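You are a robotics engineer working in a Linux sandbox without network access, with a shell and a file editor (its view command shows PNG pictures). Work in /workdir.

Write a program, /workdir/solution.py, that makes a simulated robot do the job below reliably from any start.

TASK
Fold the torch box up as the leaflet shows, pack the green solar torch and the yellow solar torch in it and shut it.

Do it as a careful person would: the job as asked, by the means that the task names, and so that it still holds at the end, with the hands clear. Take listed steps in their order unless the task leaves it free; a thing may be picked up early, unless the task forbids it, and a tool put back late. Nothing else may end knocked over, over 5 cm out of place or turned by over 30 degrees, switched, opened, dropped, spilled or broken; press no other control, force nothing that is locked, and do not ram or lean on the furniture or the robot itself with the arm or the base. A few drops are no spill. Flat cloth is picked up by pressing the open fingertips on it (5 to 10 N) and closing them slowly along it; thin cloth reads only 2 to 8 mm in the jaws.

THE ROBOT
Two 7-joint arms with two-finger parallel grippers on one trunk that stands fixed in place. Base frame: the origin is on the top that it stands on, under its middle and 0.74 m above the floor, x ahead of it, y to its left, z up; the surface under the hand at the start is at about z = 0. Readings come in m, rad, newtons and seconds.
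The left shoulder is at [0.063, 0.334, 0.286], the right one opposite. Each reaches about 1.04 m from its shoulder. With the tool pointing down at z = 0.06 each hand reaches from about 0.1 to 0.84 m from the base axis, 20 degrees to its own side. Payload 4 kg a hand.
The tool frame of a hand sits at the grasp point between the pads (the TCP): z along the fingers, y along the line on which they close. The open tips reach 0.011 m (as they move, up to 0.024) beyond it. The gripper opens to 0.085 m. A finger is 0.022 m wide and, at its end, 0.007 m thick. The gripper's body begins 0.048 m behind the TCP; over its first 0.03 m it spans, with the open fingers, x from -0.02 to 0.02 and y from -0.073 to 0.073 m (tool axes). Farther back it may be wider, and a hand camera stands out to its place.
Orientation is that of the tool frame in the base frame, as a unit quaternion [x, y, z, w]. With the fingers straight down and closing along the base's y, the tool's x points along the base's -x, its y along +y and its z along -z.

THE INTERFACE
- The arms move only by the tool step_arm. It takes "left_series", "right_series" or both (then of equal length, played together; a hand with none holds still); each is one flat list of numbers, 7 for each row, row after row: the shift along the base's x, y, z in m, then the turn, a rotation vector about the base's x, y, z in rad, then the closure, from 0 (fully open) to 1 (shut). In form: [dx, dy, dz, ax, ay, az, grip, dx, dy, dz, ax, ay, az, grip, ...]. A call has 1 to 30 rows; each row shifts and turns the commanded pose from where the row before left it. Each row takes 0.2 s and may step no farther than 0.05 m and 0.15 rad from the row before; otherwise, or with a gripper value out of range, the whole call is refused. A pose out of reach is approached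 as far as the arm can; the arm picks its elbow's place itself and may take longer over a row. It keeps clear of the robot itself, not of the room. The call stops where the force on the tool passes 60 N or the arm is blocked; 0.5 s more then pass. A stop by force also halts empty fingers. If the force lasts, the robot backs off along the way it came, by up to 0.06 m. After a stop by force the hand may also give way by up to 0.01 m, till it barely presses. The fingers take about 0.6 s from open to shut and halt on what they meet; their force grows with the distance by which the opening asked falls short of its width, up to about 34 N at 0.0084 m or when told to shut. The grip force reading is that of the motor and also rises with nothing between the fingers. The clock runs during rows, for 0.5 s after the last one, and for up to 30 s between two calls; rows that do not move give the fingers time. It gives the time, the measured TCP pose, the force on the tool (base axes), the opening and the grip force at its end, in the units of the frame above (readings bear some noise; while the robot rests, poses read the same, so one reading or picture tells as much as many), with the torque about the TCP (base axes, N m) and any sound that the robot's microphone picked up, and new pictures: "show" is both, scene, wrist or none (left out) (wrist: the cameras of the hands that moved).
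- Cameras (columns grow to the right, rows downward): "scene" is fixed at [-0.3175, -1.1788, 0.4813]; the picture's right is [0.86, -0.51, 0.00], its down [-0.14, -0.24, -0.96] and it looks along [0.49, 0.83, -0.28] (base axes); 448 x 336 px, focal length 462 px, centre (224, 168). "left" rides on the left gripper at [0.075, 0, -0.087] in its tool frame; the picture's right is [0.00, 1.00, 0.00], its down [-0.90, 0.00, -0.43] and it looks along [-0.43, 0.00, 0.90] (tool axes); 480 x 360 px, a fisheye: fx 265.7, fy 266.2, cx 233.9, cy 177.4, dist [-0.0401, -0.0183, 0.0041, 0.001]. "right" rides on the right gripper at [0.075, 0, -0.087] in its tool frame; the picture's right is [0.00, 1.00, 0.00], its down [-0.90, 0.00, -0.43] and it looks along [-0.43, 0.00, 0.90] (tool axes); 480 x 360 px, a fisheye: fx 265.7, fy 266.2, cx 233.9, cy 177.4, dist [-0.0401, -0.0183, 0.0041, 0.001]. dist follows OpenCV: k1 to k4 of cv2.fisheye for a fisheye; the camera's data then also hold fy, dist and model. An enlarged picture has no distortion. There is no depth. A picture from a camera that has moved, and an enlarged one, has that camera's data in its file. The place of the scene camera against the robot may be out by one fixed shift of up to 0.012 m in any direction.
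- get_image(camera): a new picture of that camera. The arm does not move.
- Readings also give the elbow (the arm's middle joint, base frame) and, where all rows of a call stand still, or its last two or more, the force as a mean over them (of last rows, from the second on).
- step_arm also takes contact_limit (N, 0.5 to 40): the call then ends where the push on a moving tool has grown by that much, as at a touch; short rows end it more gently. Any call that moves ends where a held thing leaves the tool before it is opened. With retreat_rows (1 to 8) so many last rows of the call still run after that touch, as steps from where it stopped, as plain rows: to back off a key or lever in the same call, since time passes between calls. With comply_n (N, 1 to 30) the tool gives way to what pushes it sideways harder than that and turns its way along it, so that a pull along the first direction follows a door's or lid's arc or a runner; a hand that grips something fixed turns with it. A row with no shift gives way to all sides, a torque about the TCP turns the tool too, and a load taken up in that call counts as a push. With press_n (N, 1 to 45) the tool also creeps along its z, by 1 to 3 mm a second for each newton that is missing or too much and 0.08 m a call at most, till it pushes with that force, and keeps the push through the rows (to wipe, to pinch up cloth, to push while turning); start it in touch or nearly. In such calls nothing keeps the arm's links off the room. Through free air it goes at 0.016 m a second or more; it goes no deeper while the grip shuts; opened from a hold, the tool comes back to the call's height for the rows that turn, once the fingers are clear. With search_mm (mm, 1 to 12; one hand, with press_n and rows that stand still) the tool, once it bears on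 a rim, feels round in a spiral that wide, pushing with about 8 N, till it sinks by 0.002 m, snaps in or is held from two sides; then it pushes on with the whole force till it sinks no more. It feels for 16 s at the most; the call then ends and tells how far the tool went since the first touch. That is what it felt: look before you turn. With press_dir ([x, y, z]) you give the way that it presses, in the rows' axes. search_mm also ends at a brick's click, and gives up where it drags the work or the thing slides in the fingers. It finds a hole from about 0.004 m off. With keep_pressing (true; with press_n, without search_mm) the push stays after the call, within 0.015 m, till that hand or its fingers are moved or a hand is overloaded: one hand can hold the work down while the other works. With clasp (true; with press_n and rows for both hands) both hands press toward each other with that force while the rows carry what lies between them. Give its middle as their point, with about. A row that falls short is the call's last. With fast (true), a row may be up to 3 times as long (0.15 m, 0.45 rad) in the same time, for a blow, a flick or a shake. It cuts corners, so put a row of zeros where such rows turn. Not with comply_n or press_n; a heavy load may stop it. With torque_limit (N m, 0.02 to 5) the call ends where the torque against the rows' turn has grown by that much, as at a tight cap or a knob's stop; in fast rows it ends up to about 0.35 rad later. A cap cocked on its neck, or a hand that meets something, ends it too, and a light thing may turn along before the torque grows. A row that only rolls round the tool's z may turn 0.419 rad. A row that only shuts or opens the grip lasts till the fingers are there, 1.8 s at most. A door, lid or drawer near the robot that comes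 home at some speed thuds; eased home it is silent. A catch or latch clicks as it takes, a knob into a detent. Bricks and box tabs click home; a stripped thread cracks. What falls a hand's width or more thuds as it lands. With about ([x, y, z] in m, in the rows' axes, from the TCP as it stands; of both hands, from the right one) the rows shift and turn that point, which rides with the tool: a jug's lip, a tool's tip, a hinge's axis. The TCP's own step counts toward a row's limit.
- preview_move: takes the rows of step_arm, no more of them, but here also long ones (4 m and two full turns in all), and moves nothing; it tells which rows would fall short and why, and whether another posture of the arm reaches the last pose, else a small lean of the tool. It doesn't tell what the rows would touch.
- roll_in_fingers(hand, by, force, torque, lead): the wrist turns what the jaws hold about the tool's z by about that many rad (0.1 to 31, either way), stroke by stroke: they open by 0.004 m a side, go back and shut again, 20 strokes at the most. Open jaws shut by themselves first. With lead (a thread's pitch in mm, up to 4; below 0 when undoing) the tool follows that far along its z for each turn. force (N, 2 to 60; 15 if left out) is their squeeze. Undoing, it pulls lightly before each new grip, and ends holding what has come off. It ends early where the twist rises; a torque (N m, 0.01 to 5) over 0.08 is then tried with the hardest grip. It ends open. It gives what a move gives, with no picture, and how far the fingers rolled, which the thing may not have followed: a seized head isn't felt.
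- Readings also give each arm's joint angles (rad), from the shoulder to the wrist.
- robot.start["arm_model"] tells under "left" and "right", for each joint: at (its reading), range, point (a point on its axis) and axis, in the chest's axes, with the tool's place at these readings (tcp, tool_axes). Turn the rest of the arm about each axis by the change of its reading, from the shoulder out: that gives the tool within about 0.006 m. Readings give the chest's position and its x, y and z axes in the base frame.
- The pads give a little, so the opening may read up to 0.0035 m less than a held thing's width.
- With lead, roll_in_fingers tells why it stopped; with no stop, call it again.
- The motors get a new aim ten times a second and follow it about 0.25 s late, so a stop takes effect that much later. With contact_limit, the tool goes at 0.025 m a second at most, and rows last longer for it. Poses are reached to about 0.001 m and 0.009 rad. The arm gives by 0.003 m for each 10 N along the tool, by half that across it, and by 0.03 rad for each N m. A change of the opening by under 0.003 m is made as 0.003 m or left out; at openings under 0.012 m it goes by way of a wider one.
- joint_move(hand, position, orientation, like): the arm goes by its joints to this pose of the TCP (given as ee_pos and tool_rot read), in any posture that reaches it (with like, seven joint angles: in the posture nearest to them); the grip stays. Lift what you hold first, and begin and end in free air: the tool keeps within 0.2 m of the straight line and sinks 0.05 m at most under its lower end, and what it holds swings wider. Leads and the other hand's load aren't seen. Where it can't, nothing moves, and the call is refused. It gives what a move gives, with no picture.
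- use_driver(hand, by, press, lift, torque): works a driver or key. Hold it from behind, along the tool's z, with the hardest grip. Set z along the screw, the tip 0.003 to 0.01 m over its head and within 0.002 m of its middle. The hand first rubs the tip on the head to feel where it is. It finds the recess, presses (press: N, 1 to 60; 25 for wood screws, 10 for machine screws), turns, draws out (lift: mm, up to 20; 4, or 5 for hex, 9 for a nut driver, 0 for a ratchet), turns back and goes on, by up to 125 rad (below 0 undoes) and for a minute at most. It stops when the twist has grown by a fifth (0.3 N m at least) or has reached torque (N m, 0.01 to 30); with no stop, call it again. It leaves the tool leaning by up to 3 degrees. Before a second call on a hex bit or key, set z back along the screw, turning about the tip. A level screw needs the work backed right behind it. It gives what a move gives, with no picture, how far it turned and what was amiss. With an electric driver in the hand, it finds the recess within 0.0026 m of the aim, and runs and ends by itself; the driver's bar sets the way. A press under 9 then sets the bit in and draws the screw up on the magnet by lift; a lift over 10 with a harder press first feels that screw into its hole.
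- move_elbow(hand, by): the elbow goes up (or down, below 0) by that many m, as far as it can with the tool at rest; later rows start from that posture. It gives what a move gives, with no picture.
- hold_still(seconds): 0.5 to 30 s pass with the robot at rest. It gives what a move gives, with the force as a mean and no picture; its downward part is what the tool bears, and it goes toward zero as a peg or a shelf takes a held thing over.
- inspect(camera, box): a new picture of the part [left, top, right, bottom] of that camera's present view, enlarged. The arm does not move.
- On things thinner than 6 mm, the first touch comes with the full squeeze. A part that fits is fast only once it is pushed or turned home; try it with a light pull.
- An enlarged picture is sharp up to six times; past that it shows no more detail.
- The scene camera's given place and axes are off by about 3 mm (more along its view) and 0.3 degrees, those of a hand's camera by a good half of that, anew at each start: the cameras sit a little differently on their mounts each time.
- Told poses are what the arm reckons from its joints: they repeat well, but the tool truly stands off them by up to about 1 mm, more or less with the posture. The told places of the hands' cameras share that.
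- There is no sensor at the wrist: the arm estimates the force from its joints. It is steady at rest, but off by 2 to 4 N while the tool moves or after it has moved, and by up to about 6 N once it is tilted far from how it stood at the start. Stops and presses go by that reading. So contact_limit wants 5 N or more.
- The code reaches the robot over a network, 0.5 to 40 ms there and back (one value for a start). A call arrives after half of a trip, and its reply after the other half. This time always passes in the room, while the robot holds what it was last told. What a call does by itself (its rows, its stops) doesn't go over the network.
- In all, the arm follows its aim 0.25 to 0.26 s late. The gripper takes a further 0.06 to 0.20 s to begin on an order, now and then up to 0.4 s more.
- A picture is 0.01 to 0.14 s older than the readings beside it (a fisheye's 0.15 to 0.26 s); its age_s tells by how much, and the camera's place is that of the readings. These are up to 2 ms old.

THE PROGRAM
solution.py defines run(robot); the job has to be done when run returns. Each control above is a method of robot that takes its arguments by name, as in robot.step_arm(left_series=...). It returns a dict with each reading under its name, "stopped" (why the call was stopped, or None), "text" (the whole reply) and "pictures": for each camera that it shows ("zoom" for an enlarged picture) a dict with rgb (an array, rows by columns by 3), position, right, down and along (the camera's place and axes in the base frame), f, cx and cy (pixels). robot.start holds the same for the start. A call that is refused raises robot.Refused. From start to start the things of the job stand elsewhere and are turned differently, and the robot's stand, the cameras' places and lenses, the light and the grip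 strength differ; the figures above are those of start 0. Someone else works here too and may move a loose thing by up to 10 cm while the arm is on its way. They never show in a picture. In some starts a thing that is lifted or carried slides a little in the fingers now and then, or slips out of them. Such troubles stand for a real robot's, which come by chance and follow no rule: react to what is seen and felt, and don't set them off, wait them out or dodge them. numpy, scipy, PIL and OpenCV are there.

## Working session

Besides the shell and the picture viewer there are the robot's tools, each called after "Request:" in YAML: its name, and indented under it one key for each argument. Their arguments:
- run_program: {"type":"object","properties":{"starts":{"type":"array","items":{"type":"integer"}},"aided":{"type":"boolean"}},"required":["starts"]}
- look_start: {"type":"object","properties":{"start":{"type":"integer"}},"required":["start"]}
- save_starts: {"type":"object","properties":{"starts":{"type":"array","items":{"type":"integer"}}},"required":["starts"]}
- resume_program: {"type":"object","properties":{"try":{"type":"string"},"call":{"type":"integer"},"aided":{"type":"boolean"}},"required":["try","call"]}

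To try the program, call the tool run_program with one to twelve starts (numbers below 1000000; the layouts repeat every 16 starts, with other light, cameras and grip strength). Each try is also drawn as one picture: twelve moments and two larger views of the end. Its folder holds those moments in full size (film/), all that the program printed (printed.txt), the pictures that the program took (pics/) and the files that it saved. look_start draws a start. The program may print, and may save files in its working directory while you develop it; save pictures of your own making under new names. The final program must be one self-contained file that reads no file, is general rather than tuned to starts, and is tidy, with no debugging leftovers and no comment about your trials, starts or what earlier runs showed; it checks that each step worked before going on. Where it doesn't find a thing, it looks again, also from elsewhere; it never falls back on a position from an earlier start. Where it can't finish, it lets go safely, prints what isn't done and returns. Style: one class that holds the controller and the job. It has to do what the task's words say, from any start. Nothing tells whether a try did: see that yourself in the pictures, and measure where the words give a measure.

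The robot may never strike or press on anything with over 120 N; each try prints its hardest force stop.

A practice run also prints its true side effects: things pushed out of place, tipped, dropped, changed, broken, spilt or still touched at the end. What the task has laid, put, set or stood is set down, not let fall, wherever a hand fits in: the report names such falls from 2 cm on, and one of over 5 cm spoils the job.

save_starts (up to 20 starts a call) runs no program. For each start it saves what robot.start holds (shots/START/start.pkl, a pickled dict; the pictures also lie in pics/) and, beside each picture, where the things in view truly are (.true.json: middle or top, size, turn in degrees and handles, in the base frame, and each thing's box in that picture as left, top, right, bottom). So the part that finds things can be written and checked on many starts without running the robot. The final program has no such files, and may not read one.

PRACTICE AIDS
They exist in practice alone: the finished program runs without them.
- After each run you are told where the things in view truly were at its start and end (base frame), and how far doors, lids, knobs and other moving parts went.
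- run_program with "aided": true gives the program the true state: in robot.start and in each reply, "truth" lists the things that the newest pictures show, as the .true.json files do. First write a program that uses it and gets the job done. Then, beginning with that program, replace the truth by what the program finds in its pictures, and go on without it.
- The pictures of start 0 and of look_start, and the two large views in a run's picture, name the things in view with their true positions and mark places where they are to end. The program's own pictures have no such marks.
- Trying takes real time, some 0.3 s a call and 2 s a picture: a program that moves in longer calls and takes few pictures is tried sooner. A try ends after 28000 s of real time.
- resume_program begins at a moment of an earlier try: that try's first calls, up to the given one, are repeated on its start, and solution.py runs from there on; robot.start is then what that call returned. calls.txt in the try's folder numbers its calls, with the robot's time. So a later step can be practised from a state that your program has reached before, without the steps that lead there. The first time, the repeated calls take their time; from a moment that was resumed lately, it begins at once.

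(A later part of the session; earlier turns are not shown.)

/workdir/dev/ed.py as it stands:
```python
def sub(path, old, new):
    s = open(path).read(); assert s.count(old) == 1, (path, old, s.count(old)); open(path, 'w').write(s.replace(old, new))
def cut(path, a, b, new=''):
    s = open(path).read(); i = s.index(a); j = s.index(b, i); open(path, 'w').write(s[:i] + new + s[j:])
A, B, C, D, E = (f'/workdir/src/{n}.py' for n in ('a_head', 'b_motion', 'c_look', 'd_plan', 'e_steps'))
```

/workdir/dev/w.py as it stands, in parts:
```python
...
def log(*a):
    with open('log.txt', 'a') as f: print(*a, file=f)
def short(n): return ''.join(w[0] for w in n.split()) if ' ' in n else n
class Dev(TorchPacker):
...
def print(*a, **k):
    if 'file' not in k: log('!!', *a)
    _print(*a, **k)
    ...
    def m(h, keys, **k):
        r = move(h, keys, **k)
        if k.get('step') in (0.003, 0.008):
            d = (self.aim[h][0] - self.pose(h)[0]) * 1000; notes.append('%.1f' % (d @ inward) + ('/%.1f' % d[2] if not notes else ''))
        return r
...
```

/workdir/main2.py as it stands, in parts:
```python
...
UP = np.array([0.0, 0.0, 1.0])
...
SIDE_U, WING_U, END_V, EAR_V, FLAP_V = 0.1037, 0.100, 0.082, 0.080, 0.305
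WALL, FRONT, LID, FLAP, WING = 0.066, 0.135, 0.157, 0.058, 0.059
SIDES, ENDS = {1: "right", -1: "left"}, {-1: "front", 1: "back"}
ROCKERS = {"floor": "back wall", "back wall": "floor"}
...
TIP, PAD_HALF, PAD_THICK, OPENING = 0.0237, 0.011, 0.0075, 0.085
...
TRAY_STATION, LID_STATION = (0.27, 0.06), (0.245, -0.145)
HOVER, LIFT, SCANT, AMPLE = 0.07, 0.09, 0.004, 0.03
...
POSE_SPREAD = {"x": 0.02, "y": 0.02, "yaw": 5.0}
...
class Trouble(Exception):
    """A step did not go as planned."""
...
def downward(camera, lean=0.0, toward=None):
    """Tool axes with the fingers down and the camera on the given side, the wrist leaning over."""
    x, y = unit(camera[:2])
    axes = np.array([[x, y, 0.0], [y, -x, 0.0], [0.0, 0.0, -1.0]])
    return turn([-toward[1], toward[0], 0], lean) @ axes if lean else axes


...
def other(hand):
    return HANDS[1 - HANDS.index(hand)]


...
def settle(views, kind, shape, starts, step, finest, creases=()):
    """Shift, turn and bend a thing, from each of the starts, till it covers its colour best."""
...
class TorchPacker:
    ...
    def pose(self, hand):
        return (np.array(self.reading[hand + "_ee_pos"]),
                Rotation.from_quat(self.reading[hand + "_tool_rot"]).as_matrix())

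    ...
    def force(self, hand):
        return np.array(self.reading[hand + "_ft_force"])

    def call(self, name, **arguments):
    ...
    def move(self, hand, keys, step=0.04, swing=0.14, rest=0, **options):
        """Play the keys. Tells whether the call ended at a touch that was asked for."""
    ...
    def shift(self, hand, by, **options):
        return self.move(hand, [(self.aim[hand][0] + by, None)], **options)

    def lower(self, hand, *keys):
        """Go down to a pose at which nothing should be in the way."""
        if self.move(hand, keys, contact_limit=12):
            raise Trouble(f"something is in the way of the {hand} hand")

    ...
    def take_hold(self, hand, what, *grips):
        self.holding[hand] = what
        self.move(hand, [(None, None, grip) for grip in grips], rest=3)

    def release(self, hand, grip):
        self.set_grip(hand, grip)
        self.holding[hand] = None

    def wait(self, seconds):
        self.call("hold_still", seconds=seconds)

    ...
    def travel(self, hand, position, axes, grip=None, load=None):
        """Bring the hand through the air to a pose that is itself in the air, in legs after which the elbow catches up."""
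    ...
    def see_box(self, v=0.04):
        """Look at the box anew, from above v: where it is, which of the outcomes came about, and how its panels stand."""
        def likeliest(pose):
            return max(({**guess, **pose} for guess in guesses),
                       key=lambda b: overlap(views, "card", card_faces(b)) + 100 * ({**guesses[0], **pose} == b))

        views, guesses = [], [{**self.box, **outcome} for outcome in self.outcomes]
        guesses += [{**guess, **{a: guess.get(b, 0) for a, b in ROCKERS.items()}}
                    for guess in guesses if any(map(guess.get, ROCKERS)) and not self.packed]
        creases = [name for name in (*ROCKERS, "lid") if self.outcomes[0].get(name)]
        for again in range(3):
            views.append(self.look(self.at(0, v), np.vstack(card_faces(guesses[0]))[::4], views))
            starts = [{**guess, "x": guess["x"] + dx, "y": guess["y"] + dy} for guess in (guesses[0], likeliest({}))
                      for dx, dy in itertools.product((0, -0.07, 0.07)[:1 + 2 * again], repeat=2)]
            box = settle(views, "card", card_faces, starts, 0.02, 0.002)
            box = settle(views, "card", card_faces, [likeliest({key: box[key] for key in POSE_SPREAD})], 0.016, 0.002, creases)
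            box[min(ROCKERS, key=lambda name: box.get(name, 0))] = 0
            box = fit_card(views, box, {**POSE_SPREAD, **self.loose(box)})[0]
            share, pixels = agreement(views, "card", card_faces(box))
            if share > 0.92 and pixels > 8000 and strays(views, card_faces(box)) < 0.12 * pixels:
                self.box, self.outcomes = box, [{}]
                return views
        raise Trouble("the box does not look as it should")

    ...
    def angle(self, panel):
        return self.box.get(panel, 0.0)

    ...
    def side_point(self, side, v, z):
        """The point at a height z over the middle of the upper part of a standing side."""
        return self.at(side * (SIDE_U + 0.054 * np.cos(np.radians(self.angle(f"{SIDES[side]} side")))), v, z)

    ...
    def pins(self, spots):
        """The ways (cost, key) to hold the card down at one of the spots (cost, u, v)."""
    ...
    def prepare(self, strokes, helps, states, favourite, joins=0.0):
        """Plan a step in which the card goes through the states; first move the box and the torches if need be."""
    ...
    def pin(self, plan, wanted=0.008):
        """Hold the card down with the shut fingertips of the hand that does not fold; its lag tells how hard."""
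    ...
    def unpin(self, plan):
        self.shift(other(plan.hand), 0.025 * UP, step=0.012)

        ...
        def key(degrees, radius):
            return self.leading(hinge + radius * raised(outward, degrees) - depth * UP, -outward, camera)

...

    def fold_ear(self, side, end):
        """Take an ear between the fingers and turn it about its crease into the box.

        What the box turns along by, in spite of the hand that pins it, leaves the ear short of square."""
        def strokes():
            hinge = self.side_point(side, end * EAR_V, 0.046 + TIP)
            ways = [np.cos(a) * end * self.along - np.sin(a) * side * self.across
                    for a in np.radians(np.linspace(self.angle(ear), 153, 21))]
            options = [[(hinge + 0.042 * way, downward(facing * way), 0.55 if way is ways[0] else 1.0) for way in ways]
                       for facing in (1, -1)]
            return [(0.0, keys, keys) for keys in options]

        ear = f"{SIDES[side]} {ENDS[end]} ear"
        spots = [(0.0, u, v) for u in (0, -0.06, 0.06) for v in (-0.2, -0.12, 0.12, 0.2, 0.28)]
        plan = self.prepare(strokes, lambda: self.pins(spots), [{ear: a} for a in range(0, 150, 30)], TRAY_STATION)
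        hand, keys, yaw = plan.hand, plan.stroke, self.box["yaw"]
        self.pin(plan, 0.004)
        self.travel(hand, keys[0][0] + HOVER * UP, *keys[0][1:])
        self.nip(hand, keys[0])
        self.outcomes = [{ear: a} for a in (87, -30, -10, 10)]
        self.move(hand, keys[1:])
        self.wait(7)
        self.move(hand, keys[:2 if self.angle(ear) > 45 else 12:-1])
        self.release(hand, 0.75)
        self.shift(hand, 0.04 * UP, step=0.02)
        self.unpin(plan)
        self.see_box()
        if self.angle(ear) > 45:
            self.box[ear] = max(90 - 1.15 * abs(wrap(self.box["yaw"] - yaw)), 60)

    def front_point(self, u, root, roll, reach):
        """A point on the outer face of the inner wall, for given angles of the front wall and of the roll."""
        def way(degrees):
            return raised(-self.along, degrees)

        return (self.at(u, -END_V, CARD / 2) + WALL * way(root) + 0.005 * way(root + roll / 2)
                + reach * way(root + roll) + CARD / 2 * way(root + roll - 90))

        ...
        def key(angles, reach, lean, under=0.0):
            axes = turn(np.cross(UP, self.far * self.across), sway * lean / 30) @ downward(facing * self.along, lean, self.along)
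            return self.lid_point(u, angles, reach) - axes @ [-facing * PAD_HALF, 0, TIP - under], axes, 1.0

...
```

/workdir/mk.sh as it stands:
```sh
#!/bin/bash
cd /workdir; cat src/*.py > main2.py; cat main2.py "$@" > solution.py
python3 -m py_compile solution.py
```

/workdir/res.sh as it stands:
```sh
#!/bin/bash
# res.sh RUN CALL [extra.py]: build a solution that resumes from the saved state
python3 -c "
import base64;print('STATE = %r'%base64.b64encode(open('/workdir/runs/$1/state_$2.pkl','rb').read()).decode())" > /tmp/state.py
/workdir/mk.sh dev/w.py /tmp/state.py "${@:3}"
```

Request:
resume_program:
  try: "116_start244"
  call: 240
  aided: true

```text
start 244: the program ran to its end; ended at 516 s after 29 calls; force stops 0; side effects: twin box inner is still touched; twin box left back ear is still touched; picture: runs/120_start244/film.png
truly, at the start (base frame, m): torch box middle [0.114, 0.154, 0.001], turned 173.0 degrees; green solar torch middle [0.236, -0.257, 0.024], turned 97.0 degrees; torch box inside top [0.114, 0.153, 0.002], turned 173.0 degrees; yellow solar torch middle [0.209, 0.522, 0.024], turned 64.0 degrees; torch box left side middle [0.25, 0.137, 0.001], turned to 0.0 degrees (shut 90.0, open 0.0); torch box left back ear middle [0.236, 0.029, 0.001], turned to 0.0 degrees (shut 90.0, open 0.0); torch box left front ear middle [0.263, 0.245, 0.001], turned to -0.0 degrees (shut 90.0, open 0.0); torch box left lid wing middle [0.211, -0.091, 0.001], turned to 0.0 degrees (shut 90.0, open 0.0); torch box inner wall middle [0.137, 0.338, 0.001], turned to -0.0 degrees (shut 90.0, open 0.0); torch box back wall middle [0.1, 0.039, 0.001], turned to -0.0 degrees (shut 90.0, open 0.0)
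truly, at the end (base frame, m): torch box middle [0.27, -0.058, 0.004], turned -180.0 degrees; green solar torch middle [0.22, 0.661, 0.024], turned -90.0 degrees; torch box inside top [0.27, -0.059, 0.005], turned -180.0 degrees; yellow solar torch middle [0.209, 0.522, 0.024], turned 64.0 degrees; torch box inner wall middle [0.27, 0.128, 0.001], turned to 3.2 degrees (shut 90.0, open 0.0); torch box left back ear middle [0.375, -0.168, 0.033], turned to -1.1 degrees (shut 90.0, open 0.0); torch box wall top middle [0.27, 0.093, 0.001], turned to 2.2 degrees (shut 90.0, open 0.0); torch box front wall middle [0.27, 0.057, 0.004], turned to -7.7 degrees (shut 90.0, open 0.0); torch box left side middle [0.374, -0.059, 0.037], turned to 88.9 degrees (shut 90.0, open 0.0); torch box back wall middle [0.27, -0.173, 0.001], turned to 2.3 degrees (shut 90.0, open 0.0); torch box left lid wing middle [0.396, -0.288, 0.001], turned to 0.0 degrees (shut 90.0, open 0.0); torch box left front ear middle [0.38, 0.05, 0.041], turned to -11.0 degrees (shut 90.0, open 0.0); torch box right front ear middle [0.153, 0.046, 0.042], turned to -29.4 degrees (shut 90.0, open 0.0); torch box lid middle [0.27, -0.284, 0.001], turned to -0.0 degrees (shut 90.0, open 0.0); torch box right side middle [0.168, -0.059, 0.037], turned to 92.3 degrees (shut 90.0, open 0.0); torch box right back ear middle [0.153, -0.164, 0.033], turned to -29.3 degrees (shut 90.0, open 0.0)
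truly, parts that move: torch box left side turns from 90 (shut) to 0 (open) degrees: 0 at the start, 0 to 88.9 on the way, 88.9 at the end; torch box left back ear turns from 90 (shut) to 0 (open) degrees: 0 at the start, -27.4 to 0 on the way, -1.1 at the end; torch box left front ear turns from 90 (shut) to 0 (open) degrees: -0 at the start, -11 to -0 on the way, -11 at the end; torch box left lid wing turns from 90 (shut) to 0 (open) degrees: 0 at the start, 0 to 0 on the way, 0 at the end; torch box inner wall turns from 90 (shut) to 0 (open) degrees: -0 at the start, -0 to 3.2 on the way, 3.2 at the end; torch box back wall turns from 90 (shut) to 0 (open) degrees: -0 at the start, -0 to 2.3 on the way, 2.3 at the end; torch box right side turns from 90 (shut) to 0 (open) degrees: 92.4 at the start, 92.3 to 92.4 on the way, 92.3 at the end; torch box right back ear turns from 90 (shut) to 0 (open) degrees: -29.4 at the start, -29.4 to -29.3 on the way, -29.3 at the end
```

```bash
cd /workdir && cat runs/120_start244/log.txt | cut -c1-290; python3 -c "
from PIL import Image
import glob
f=sorted(glob.glob('runs/120_start244/z_*.png'))
W=Image.new('RGB',(640*2,480*2))
for i,n in enumerate([f[0],f[1],f[4],f[5]]): W.paste(Image.open(n).resize((640,480)),(640*(i%2),480*(i//2)))
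W.save('/tmp/m.png')"
```

```text
   [246] pin 9N lean 0
    254 hover [ 0.394 -0.176  0.14 ] [-0.9 -0.3  1.8] {'tb': ([0.27, -0.058, 0.001], -180.0, 0), 'fw': (-0.0, 0.001), 'lbe': (-11.0, 0.033), 'lfe': (-11.0, 0.033), 'ls': (87.4, 0.034), 'lw': (0.0, 0.001), 'bw': (0.1, 0.001), 'lid': (-0.2, 0.001)}
    257 down [ 0.395 -0.176  0.069] [-0.6 -0.7  3.1] {'tb': ([0.27, -0.058, 0.001], -180.0, 0), 'lbe': (-11.0, 0.033), 'fw': (-0.0, 0.001), 'ls': (87.4, 0.034), 'lw': (0.0, 0.001), 'bw': (0.1, 0.001), 'lfe': (-11.0, 0.033), 'lid': (-0.2, 0.001)}
    260 0.75 [ 0.394 -0.176  0.069] [0.  0.7 1.1] {'tb': ([0.27, -0.058, 0.001], -180.0, 0), 'lbe': (-13.2, 0.033), 'fw': (-0.0, 0.001), 'ls': (83.8, 0.034), 'lw': (0.0, 0.001), 'bw': (0.1, 0.001), 'lfe': (-11.0, 0.033), 'lid': (-0.2, 0.001)}
    263 0.9 [ 0.394 -0.176  0.069] [0.2 0.9 1.2] {'tb': ([0.27, -0.058, 0.001], -180.0, 0), 'lbe': (-17.1, 0.032), 'fw': (-0.1, 0.001), 'ls': (80.7, 0.034), 'lw': (0.0, 0.001), 'bw': (0.1, 0.001), 'lfe': (-11.0, 0.033), 'lid': (-0.1, 0.001)}
    266 1.0 [ 0.394 -0.175  0.07 ] [-2.8  3.8  3.2] {'tb': ([0.27, -0.058, 0.004], -180.0, 2), 'lbe': (-27.4, 0.032), 'fw': (-6.8, 0.004), 'ls': (88.2, 0.037), 'lw': (0.0, 0.001), 'bw': (2.0, 0.001), 'lfe': (-11.0, 0.04), 'lid': (-0.0, 0.001)}
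    269 k3 [ 0.376 -0.18   0.07 ] [-0.9  1.4  4.8] {'tb': ([0.27, -0.058, 0.004], -180.0, 2), 'lbe': (-1.1, 0.033), 'fw': (-7.7, 0.004), 'ls': (88.9, 0.037), 'bw': (2.3, 0.001), 'lw': (0.0, 0.001), 'lfe': (-11.0, 0.041), 'lid': (-0.0, 0.001)}
240-269 fold the left back ear in: r30 tries 1 t=516
```

View /tmp/m.png

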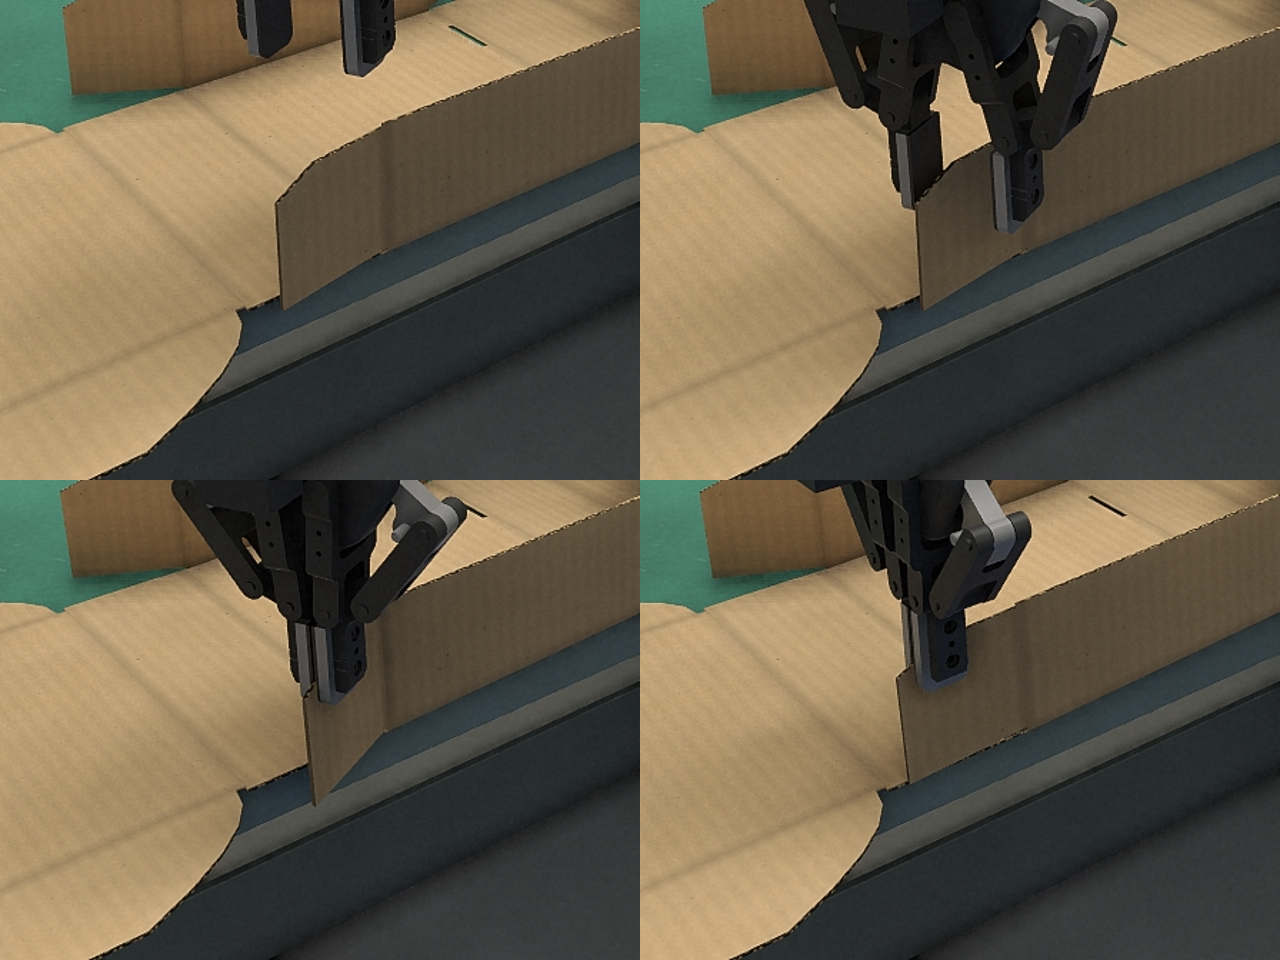

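```bash
cd /workdir && PYTHONPATH=dev python3 - <<'EOF'
from ed import *
cut(E,'    def fold_ear(','    def front_point(','''    def fold_ear(self, side, end):
        """Take an ear between the fingers and turn it about its crease into the box, while the other hand pins that.

        A splayed ear is first pushed in line with its side: nipped askew, it dips and catches on the end wall."""
        def strokes():
            hinge = self.side_point(side, end * EAR_V, 0.046 + TIP)
            ways = [np.cos(a) * end * self.along - np.sin(a) * side * self.across for a in np.radians(angles)]
            options = [[(hinge + 0.042 * way, downward(facing * way), grip) for way, grip in zip(ways, [0.55, 0.75] + [1.0] * 19)]
                       for facing in (1, -1)]
            return [(0.0, keys, keys) for keys in options]

        ear = f"{SIDES[side]} {ENDS[end]} ear"
        angles = np.r_[self.angle(ear), np.linspace(max(self.angle(ear), -5), 153, 20)]
        spots = [(0.0, u, v) for u in (0, -0.06, 0.06) for v in (-0.2, -0.12, 0.12, 0.2, 0.28)]
        plan = self.prepare(strokes, lambda: self.pins(spots), [{ear: a} for a in range(0, 150, 30)], TRAY_STATION)
        hand, keys = plan.hand, plan.stroke
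        self.pin(plan, 0.004)
        self.travel(hand, keys[0][0] + HOVER * UP, *keys[0][1:])
        self.lower(hand, keys[0])
        self.move(hand, keys[1:2], swing=0.1)
        self.take_hold(hand, "card", 0.9, 1.0)
        self.outcomes = [{ear: a} for a in (87, -30, -10, 10)]
        self.move(hand, keys[2:])
        self.wait(7)
        self.move(hand, [key for a, key in zip(angles, keys) if a > 85][::-1])
        self.release(hand, 0.75)
        self.shift(hand, 0.04 * UP, step=0.02)
        self.unpin(plan)
        self.see_box()

''')
EOF
cat > /tmp/e.py <<'EOF'
STOP = "fold the right front ear in"
_mv = Dev.move
def note(self, hand, i):
    self.call('get_image', camera='scene'); T = self.fresh; o = other(hand)
    log('   ', self.n, i, self.force(hand), np.array(self.reading[hand + '_ft_torque']), {short(k): (T[k].get('centre'), T[k].get('yaw'), T[k].get('tilt')) if k == 'torch box' else T[k].get('now') for k in T if k in ('torch box', self.ear, self.ear.split()[0] + ' side', 'back wall', 'front wall')})
def mv(self, hand, keys, *a, **k):
    if self.holding[hand] == 'card' and len(keys) > 15:
        note(self, hand, 'clamped')
        for i, j in ((0, 2), (2, 5), (5, 12), (12, 30)):
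            _mv(self, hand, keys[i:j], *a, **k); note(self, hand, j)
        return False
    return _mv(self, hand, keys, *a, **k)
def fe(self, side, end):
    self.ear = f"{SIDES[side]} {ENDS[end]} ear"; TorchPacker.fold_ear(self, side, end)
Dev.move = mv; Dev.fold_ear = fe
ATTEMPTS = 1
EOF
./res.sh 116_start244 240 /tmp/e.py
```

```text
(no output)
```

Request:
resume_program:
  try: "116_start244"
  call: 240
  aided: true

```text
start 244: the program ran to its end; ended at 805 s after 173 calls; force stops 0; side effects: none; picture: runs/121_start244/film.png
truly, at the start (base frame, m): torch box middle [0.114, 0.154, 0.001], turned 173.0 degrees; green solar torch middle [0.236, -0.257, 0.024], turned 97.0 degrees; torch box inside top [0.114, 0.153, 0.002], turned 173.0 degrees; yellow solar torch middle [0.209, 0.522, 0.024], turned 64.0 degrees; torch box left side middle [0.25, 0.137, 0.001], turned to 0.0 degrees (shut 90.0, open 0.0); torch box left back ear middle [0.236, 0.029, 0.001], turned to 0.0 degrees (shut 90.0, open 0.0); torch box left front ear middle [0.263, 0.245, 0.001], turned to -0.0 degrees (shut 90.0, open 0.0); torch box left lid wing middle [0.211, -0.091, 0.001], turned to 0.0 degrees (shut 90.0, open 0.0); torch box inner wall middle [0.137, 0.338, 0.001], turned to -0.0 degrees (shut 90.0, open 0.0); torch box back wall middle [0.1, 0.039, 0.001], turned to -0.0 degrees (shut 90.0, open 0.0)
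truly, at the end (base frame, m): torch box middle [0.278, -0.059, 0.001], turned -180.0 degrees; green solar torch middle [0.22, 0.661, 0.024], turned -90.0 degrees; torch box inside top [0.278, -0.06, 0.002], turned -180.0 degrees; yellow solar torch middle [0.209, 0.522, 0.024], turned 64.0 degrees; solar lid middle [0.117, -0.6, 0.005], turned 90.0 degrees; torch box lid flap middle [0.281, -0.393, 0.001], turned to 0.1 degrees (shut 90.0, open 0.0); mirror cone middle [-0.013, -0.6, 0.009], turned 90.0 degrees; lantern globe middle [-0.013, -0.72, 0.03], turned 90.0 degrees; torch box lid middle [0.28, -0.286, 0.001], turned to 0.2 degrees (shut 90.0, open 0.0); torch box left lid wing middle [0.406, -0.289, 0.001], turned to 0.0 degrees (shut 90.0, open 0.0); lantern foot middle [0.037, -0.86, 0.02], turned 90.0 degrees; torch box right lid wing middle [0.154, -0.291, 0.001], turned to 0.2 degrees (shut 90.0, open 0.0)
truly, parts that move: torch box left side turns from 90 (shut) to 0 (open) degrees: 0 at the start, 0 to 90.2 on the way, 88.4 at the end; torch box left back ear turns from 90 (shut) to 0 (open) degrees: 0 at the start, -11 to 153.2 on the way, 86.1 at the end; torch box left front ear turns from 90 (shut) to 0 (open) degrees: -0 at the start, -11 to 154.2 on the way, 87.3 at the end; torch box left lid wing turns from 90 (shut) to 0 (open) degrees: 0 at the start, 0 to 0 on the way, 0 at the end; torch box inner wall turns from 90 (shut) to 0 (open) degrees: -0 at the start, -0 to 0.7 on the way, 0.2 at the end; torch box back wall turns from 90 (shut) to 0 (open) degrees: -0 at the start, -1 to 0.9 on the way, -0.3 at the end; torch box right side turns from 90 (shut) to 0 (open) degrees: 92.4 at the start, 90 to 92.4 on the way, 90.2 at the end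; torch box right back ear turns from 90 (shut) to 0 (open) degrees: -29.4 at the start, -29.4 to 152.3 on the way, 86.4 at the end
Not done: stop, and the steps after that are left.
```

```bash
cd /workdir && grep -v twist runs/121_start244/log.txt | cut -c1-220
```

```text
   [246] pin 10N lean 0
    256 clamped [-3.4  1.2  3.5] [-0.08  0.26  0.28] {'tb': ([0.27, -0.058, 0.001], -180.0, 0), 'lbe': -5.5, 'fw': -0.5, 'ls': 89.1, 'bw': 0.1}
    258 2 [-3.1 -1.   1. ] [-0.03  0.17  0.17] {'tb': ([0.27, -0.058, 0.001], -180.0, 0), 'lbe': 11.1, 'fw': -0.5, 'bw': 0.1, 'ls': 89.1}
    260 5 [-1.3 -0.7  2.1] [0.12 0.3  0.27] {'tb': ([0.271, -0.058, 0.001], -180.0, 0), 'lbe': 36.2, 'fw': -1.0, 'bw': 0.3, 'ls': 89.7}
    262 12 [-2.1  3.1  1.9] [0.22 0.5  0.35] {'tb': ([0.272, -0.058, 0.002], -179.0, 0), 'lbe': 94.5, 'fw': -1.6, 'ls': 89.9, 'bw': 0.2}
    264 30 [-1.4  5.6  2.1] [-0.12  0.33  0.14] {'tb': ([0.272, -0.058, 0.002], -180.0, 1), 'lbe': 153.2, 'ls': 89.7, 'fw': -2.0, 'bw': 0.6}
  #278 see1 (0.273,-0.058,-179.3) err(0.9,0.1,-0.3) tilt 0 rs=92/92 rfe=-30/-29 rbe=-30/-29 ls=88/88 lfe=-27/-11 lbe=87/86 ag 0.986 st 0.002 F11
240-278 fold the left back ear in: r30 tries 1 t=558
   [285] pin 9N lean 0
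    297 clamped [-4.9  0.8 -0.5] [ 0.27 -0.13  0.14] {'tb': ([0.273, -0.058, 0.001], -180.0, 0), 'rbe': -4.3, 'bw': 0.3, 'rs': 90.9, 'fw': -0.2}
    299 2 [-5.1  1.2 -2.5] [ 0.23 -0.31  0.07] {'tb': ([0.274, -0.058, 0.001], -180.0, 0), 'rbe': 12.3, 'bw': 0.1, 'rs': 90.5, 'fw': 0.0}
    301 5 [-5.9  0.2 -1.7] [ 0.33 -0.54 -0.03] {'tb': ([0.275, -0.058, 0.002], -180.0, 0), 'rbe': 36.8, 'bw': 0.4, 'rs': 90.2, 'fw': 0.0}
    303 12 [-3.1  0.9 -1.8] [ 0.29 -0.41 -0.01] {'tb': ([0.274, -0.058, 0.003], -180.0, 1), 'rbe': 94.6, 'rs': 90.1, 'bw': 0.8, 'fw': 0.0}
    305 30 [-4.1  0.7 -1.4] [ 0.57 -0.35 -0.1 ] {'tb': ([0.273, -0.059, 0.002], -180.0, 1), 'rbe': 152.3, 'rs': 91.1, 'bw': 0.8, 'fw': 0.0}
  #319 see1 (0.275,-0.059,180.2) err(0.1,-1.0,0.2) tilt 0 rs=90/90 rbe=87/86 ag 0.982 st 0.002 F9
278-319 fold the right back ear in: l15 tries 1 t=632
   [331] pin 9N lean 0
    341 clamped [-2.7 -0.8 -2.1] [ 0.21  0.01 -0.13] {'tb': ([0.276, -0.058, 0.001], -180.0, 0), 'lfe': -4.7, 'bw': -0.3, 'ls': 88.6, 'fw': 0.1}
    343 2 [-1.6 -1.5 -1.4] [ 0.34 -0.11 -0.11] {'tb': ([0.276, -0.058, 0.001], 180.0, 0), 'lfe': 12.1, 'bw': -1.0, 'fw': 0.3, 'ls': 89.0}
    345 5 [-1.1 -1.5 -1.6] [ 0.32 -0.19 -0.13] {'tb': ([0.276, -0.058, 0.001], 180.0, 0), 'lfe': 36.9, 'fw': 0.5, 'bw': -0.7, 'ls': 89.6}
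    347 12 [-0.7  0.6 -1.1] [ 0.36 -0.24  0.1 ] {'tb': ([0.276, -0.058, 0.001], 180.0, 0), 'lfe': 95.3, 'ls': 90.2, 'fw': 0.5, 'bw': -0.0}
    349 30 [-3.2  3.2 -0.1] [ 0.08 -0.26  0.11] {'tb': ([0.276, -0.058, 0.001], 180.0, 0), 'lfe': 154.1, 'ls': 90.0, 'bw': 0.1, 'fw': 0.5}
  #361 see1 (0.277,-0.059,-180.0) err(1.0,-1.0,-0.0) tilt 0 lfe=87/87 ag 0.986 st 0.000 F11
319-361 fold the left front ear in: l30 tries 1 t=714
   [372] pin 8N lean 25
    384 clamped [0.2 3.  1.6] [-0.41  0.26  0.06] {'tb': ([0.277, -0.058, 0.001], 180.0, 0), 'rfe': -4.9, 'fw': -0.0, 'rs': 90.2, 'bw': 0.0}
    386 2 [-2.   0.7  1.4] [-0.28  0.1   0.17] {'tb': ([0.277, -0.058, 0.001], 180.0, 0), 'rfe': 11.7, 'fw': -0.0, 'rs': 90.3, 'bw': -0.0}
    388 5 [-1.9  0.1  4. ] [-0.05  0.13 -0.03] {'tb': ([0.277, -0.058, 0.001], 180.0, 0), 'rfe': 37.1, 'fw': -0.0, 'rs': 90.2, 'bw': 0.0}
    390 12 [-2.   2.2  1.9] [-0.11  0.75  0.15] {'tb': ([0.278, -0.059, 0.001], -180.0, 0), 'rfe': 95.2, 'fw': -0.0, 'rs': 90.4, 'bw': -0.1}
    392 30 [-1.1  1.1  1.5] [0.   0.07 0.12] {'tb': ([0.278, -0.059, 0.001], -180.0, 0), 'rfe': 153.7, 'rs': 90.2, 'fw': 0.0, 'bw': -0.1}
  #406 see1 (0.280,-0.058,-179.5) err(1.9,0.5,0.5) tilt 0 rfe=87/87 ag 0.989 st 0.000 F8
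361-406 fold the right front ear in: r28 tries 1 t=792
!! Not done: stop, and the steps after that are left.
```

```bash
cd /workdir && PYTHONPATH=dev python3 - <<'EOF'
from ed import *
sub(E,'''        self.outcomes = [{ear: a} for a in (87, -30, -10, 10)]
        self.move(hand, keys[2:])
''','''        try:
            if self.move(hand, keys[2:], torque_limit=0.8):
                raise Trouble("the ear does not bend")
        finally:
            reached = angles[np.argmin([np.linalg.norm(key[0] - self.pose(hand)[0]) for key in keys])]
            self.outcomes = [{ear: a} for a in (SET * reached, -30, -10)]
''')
sub(A,'''SIDES, ENDS =''','''# The share of its bend that a crease keeps.
SET = 0.57
SIDES, ENDS =''')
sub(C,'''        creases = [name for name in (*ROCKERS, "lid") if self.outcomes[0].get(name)]
''','''        creases = [name for name in (*ROCKERS, "lid") if self.outcomes[0].get(name)]
''')
sub(C,'''            box = settle(views, "card", card_faces, [likeliest({key: box[key] for key in POSE_SPREAD})], 0.016, 0.002, creases)
''','''            box = likeliest({key: box[key] for key in POSE_SPREAD})
            splayed = [name for name in box if name.endswith("ear") and box[name] < 45]
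            box = settle(views, "card", card_faces, [box], 0.016, 0.002, creases + splayed)
''')
EOF
cat > /tmp/e.py <<'EOF'
STOP = "fold the right back ear in"
_mv = Dev.move
def mv(self, hand, keys, *a, **k):
    if k.get('swing') == 0.1 and len(keys) == 1 and not hasattr(self, 'once'):
        self.once = 1; log('provoking'); self.take_hold(hand, 'card', 0.75, 0.9, 1.0); return False
    r = _mv(self, hand, keys, *a, **k)
    if 'torque_limit' in k: log('   torque', self.reading[hand + '_ft_torque'], self.force(hand), self.force(other(hand)))
    return r
Dev.move = mv
EOF
./res.sh 116_start244 240 /tmp/e.py
```

```text
(no output)
```

Request:
resume_program:
  try: "116_start244"
  call: 240
  aided: true

```text
start 244: the program ran to its end; ended at 733 s after 117 calls; force stops 0; side effects: none; picture: runs/122_start244/film.png
truly, at the start (base frame, m): torch box middle [0.114, 0.154, 0.001], turned 173.0 degrees; green solar torch middle [0.236, -0.257, 0.024], turned 97.0 degrees; torch box inside top [0.114, 0.153, 0.002], turned 173.0 degrees; yellow solar torch middle [0.209, 0.522, 0.024], turned 64.0 degrees; torch box left side middle [0.25, 0.137, 0.001], turned to 0.0 degrees (shut 90.0, open 0.0); torch box left back ear middle [0.236, 0.029, 0.001], turned to 0.0 degrees (shut 90.0, open 0.0); torch box left front ear middle [0.263, 0.245, 0.001], turned to -0.0 degrees (shut 90.0, open 0.0); torch box left lid wing middle [0.211, -0.091, 0.001], turned to 0.0 degrees (shut 90.0, open 0.0); torch box inner wall middle [0.137, 0.338, 0.001], turned to -0.0 degrees (shut 90.0, open 0.0); torch box back wall middle [0.1, 0.039, 0.001], turned to -0.0 degrees (shut 90.0, open 0.0)
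truly, at the end (base frame, m): torch box middle [0.306, -0.032, 0.001], turned 162.0 degrees; green solar torch middle [0.22, 0.661, 0.024], turned -90.0 degrees; torch box inside top [0.305, -0.034, 0.002], turned 162.0 degrees; yellow solar torch middle [0.209, 0.522, 0.024], turned 64.0 degrees; solar lid middle [0.117, -0.6, 0.005], turned 90.0 degrees; torch box lid flap middle [0.201, -0.35, 0.001], turned to 0.2 degrees (shut 90.0, open 0.0); mirror cone middle [-0.013, -0.6, 0.009], turned 90.0 degrees; lantern globe middle [-0.013, -0.72, 0.03], turned 90.0 degrees; torch box left lid wing middle [0.353, -0.291, 0.001], turned to 0.1 degrees (shut 90.0, open 0.0); lantern foot middle [0.037, -0.86, 0.02], turned 90.0 degrees; torch box lid middle [0.235, -0.248, 0.001], turned to 0.2 degrees (shut 90.0, open 0.0)
truly, parts that move: torch box left side turns from 90 (shut) to 0 (open) degrees: 0 at the start, 0 to 90.7 on the way, 87.9 at the end; torch box left back ear turns from 90 (shut) to 0 (open) degrees: 0 at the start, -27.2 to 153.6 on the way, 86.7 at the end; torch box left front ear turns from 90 (shut) to 0 (open) degrees: -0 at the start, -11 to -0 on the way, -10.9 at the end; torch box left lid wing turns from 90 (shut) to 0 (open) degrees: 0 at the start, 0 to 0.1 on the way, 0.1 at the end; torch box inner wall turns from 90 (shut) to 0 (open) degrees: -0 at the start, -0 to 2.8 on the way, 0.1 at the end; torch box back wall turns from 90 (shut) to 0 (open) degrees: -0 at the start, -0.6 to 2 on the way, -0.3 at the end; torch box right side turns from 90 (shut) to 0 (open) degrees: 92.4 at the start, 90.2 to 92.4 on the way, 90.3 at the end; torch box right back ear turns from 90 (shut) to 0 (open) degrees: -29.4 at the start, -29.4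 to 152.9 on the way, 86.4 at the end
While trying to fold the left back ear in: the right hand was stopped in row 8 (right hand): the torque grew by the amount asked; the commanded pose is now the measured one.
Not done: stop, and the steps after that are left.
```

```bash
cd /workdir && grep -v twist runs/122_start244/log.txt | cut -c1-220
```

```text
   [246] pin 10N lean 0
provoking
   [255] stop: stopped in row 8 (right hand): the torque grew by the amount asked; the commanded pose is now the measured one
!! While trying to fold the left back ear in: the right hand was stopped in row 8 (right hand): the torque grew by the amount asked; the commanded pose is now the measured one.
  #274 see1 (0.304,-0.032,161.6) err(0.6,0.0,0.6) tilt 0 rs=91/91 rfe=-30/-28 rbe=-29/-29 ls=88/88 lfe=-12/-11 lbe=-8/-8 ag 0.986 st 0.000 F11
  #289 torches [array([0.221, 0.66 , 1.6  ]), array([  0.209,   0.52 , 154.5  ])] []
   [295] pin 7N lean 0
   torque [-0.12, 0.14, -0.01] [-0.2 -3.2  4.4] [-2.6 -0.9  6.9]
  #316 see1 (0.307,-0.032,162.0) err(1.6,0.0,-0.0) tilt 0 lfe=-8/-11 lbe=87/87 ag 0.987 st 0.000 F8
240-316 fold the left back ear in: r30 tries 2 t=650
   torque [0.25, -0.11, -0.1] [-2.   0.2 -2.5] [ 0.3  0.1 12.9]
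  #350 see1 (0.306,-0.033,161.8) err(-0.3,-0.9,-0.2) tilt 0 rbe=87/86 lfe=-10/-11 ag 0.985 st 0.000 F13
316-350 fold the right back ear in: l30 tries 1 t=720
!! Not done: stop, and the steps after that are left.
```

```bash
cd /workdir && PYTHONPATH=dev python3 - <<'EOF'
from ed import *
sub(E,'''            if self.move(hand, keys[2:], torque_limit=0.8):
                raise Trouble("the ear does not bend")
''','''            self.move(hand, keys[2:], torque_limit=0.7)
''')
EOF
./mk.sh; python3 - <<'EOF'
import ast,re,collections
src=open('/workdir/main2.py').read(); t=ast.parse(src)
names=collections.Counter(re.findall(r'[A-Za-z_]\w*',src))
for n in ast.walk(t):
    if isinstance(n,(ast.FunctionDef,ast.ClassDef)) and names[n.name]<2: print('unused def',n.name)
for n in t.body:
    if isinstance(n,ast.Assign):
        for x in ast.walk(n.targets[0]):
            if isinstance(x,ast.Name) and names[x.id]<2: print('unused const',x.id)
    if isinstance(n,(ast.Import,ast.ImportFrom)):
        for a in n.names:
            if names[a.asname or a.name]<2: print('unused import',a.name)
for f in ast.walk(t):
    if isinstance(f,ast.FunctionDef):
        st={x.id for x in ast.walk(f) if isinstance(x,ast.Name) and isinstance(x.ctx,ast.Store)}|{a.arg for a in f.args.args}
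        ld={x.id for x in ast.walk(f) if isinstance(x,ast.Name) and isinstance(x.ctx,ast.Load)}
        u=st-ld-{'_'}
        if u: print(f.name,u)
at=collections.Counter(x.attr for x in ast.walk(t) if isinstance(x,ast.Attribute) and isinstance(x.ctx,ast.Load))
print({x.attr for x in ast.walk(t) if isinstance(x,ast.Attribute) and isinstance(x.ctx,ast.Store) and not at[x.attr]})
print(len(src.split('\n')), max(map(len,src.split('\n'))))
EOF
cp -r src dev/src_v9; ./mk.sh dev/w.py
```

```text
unused def __init__
unused def force
set()
1698 140
```

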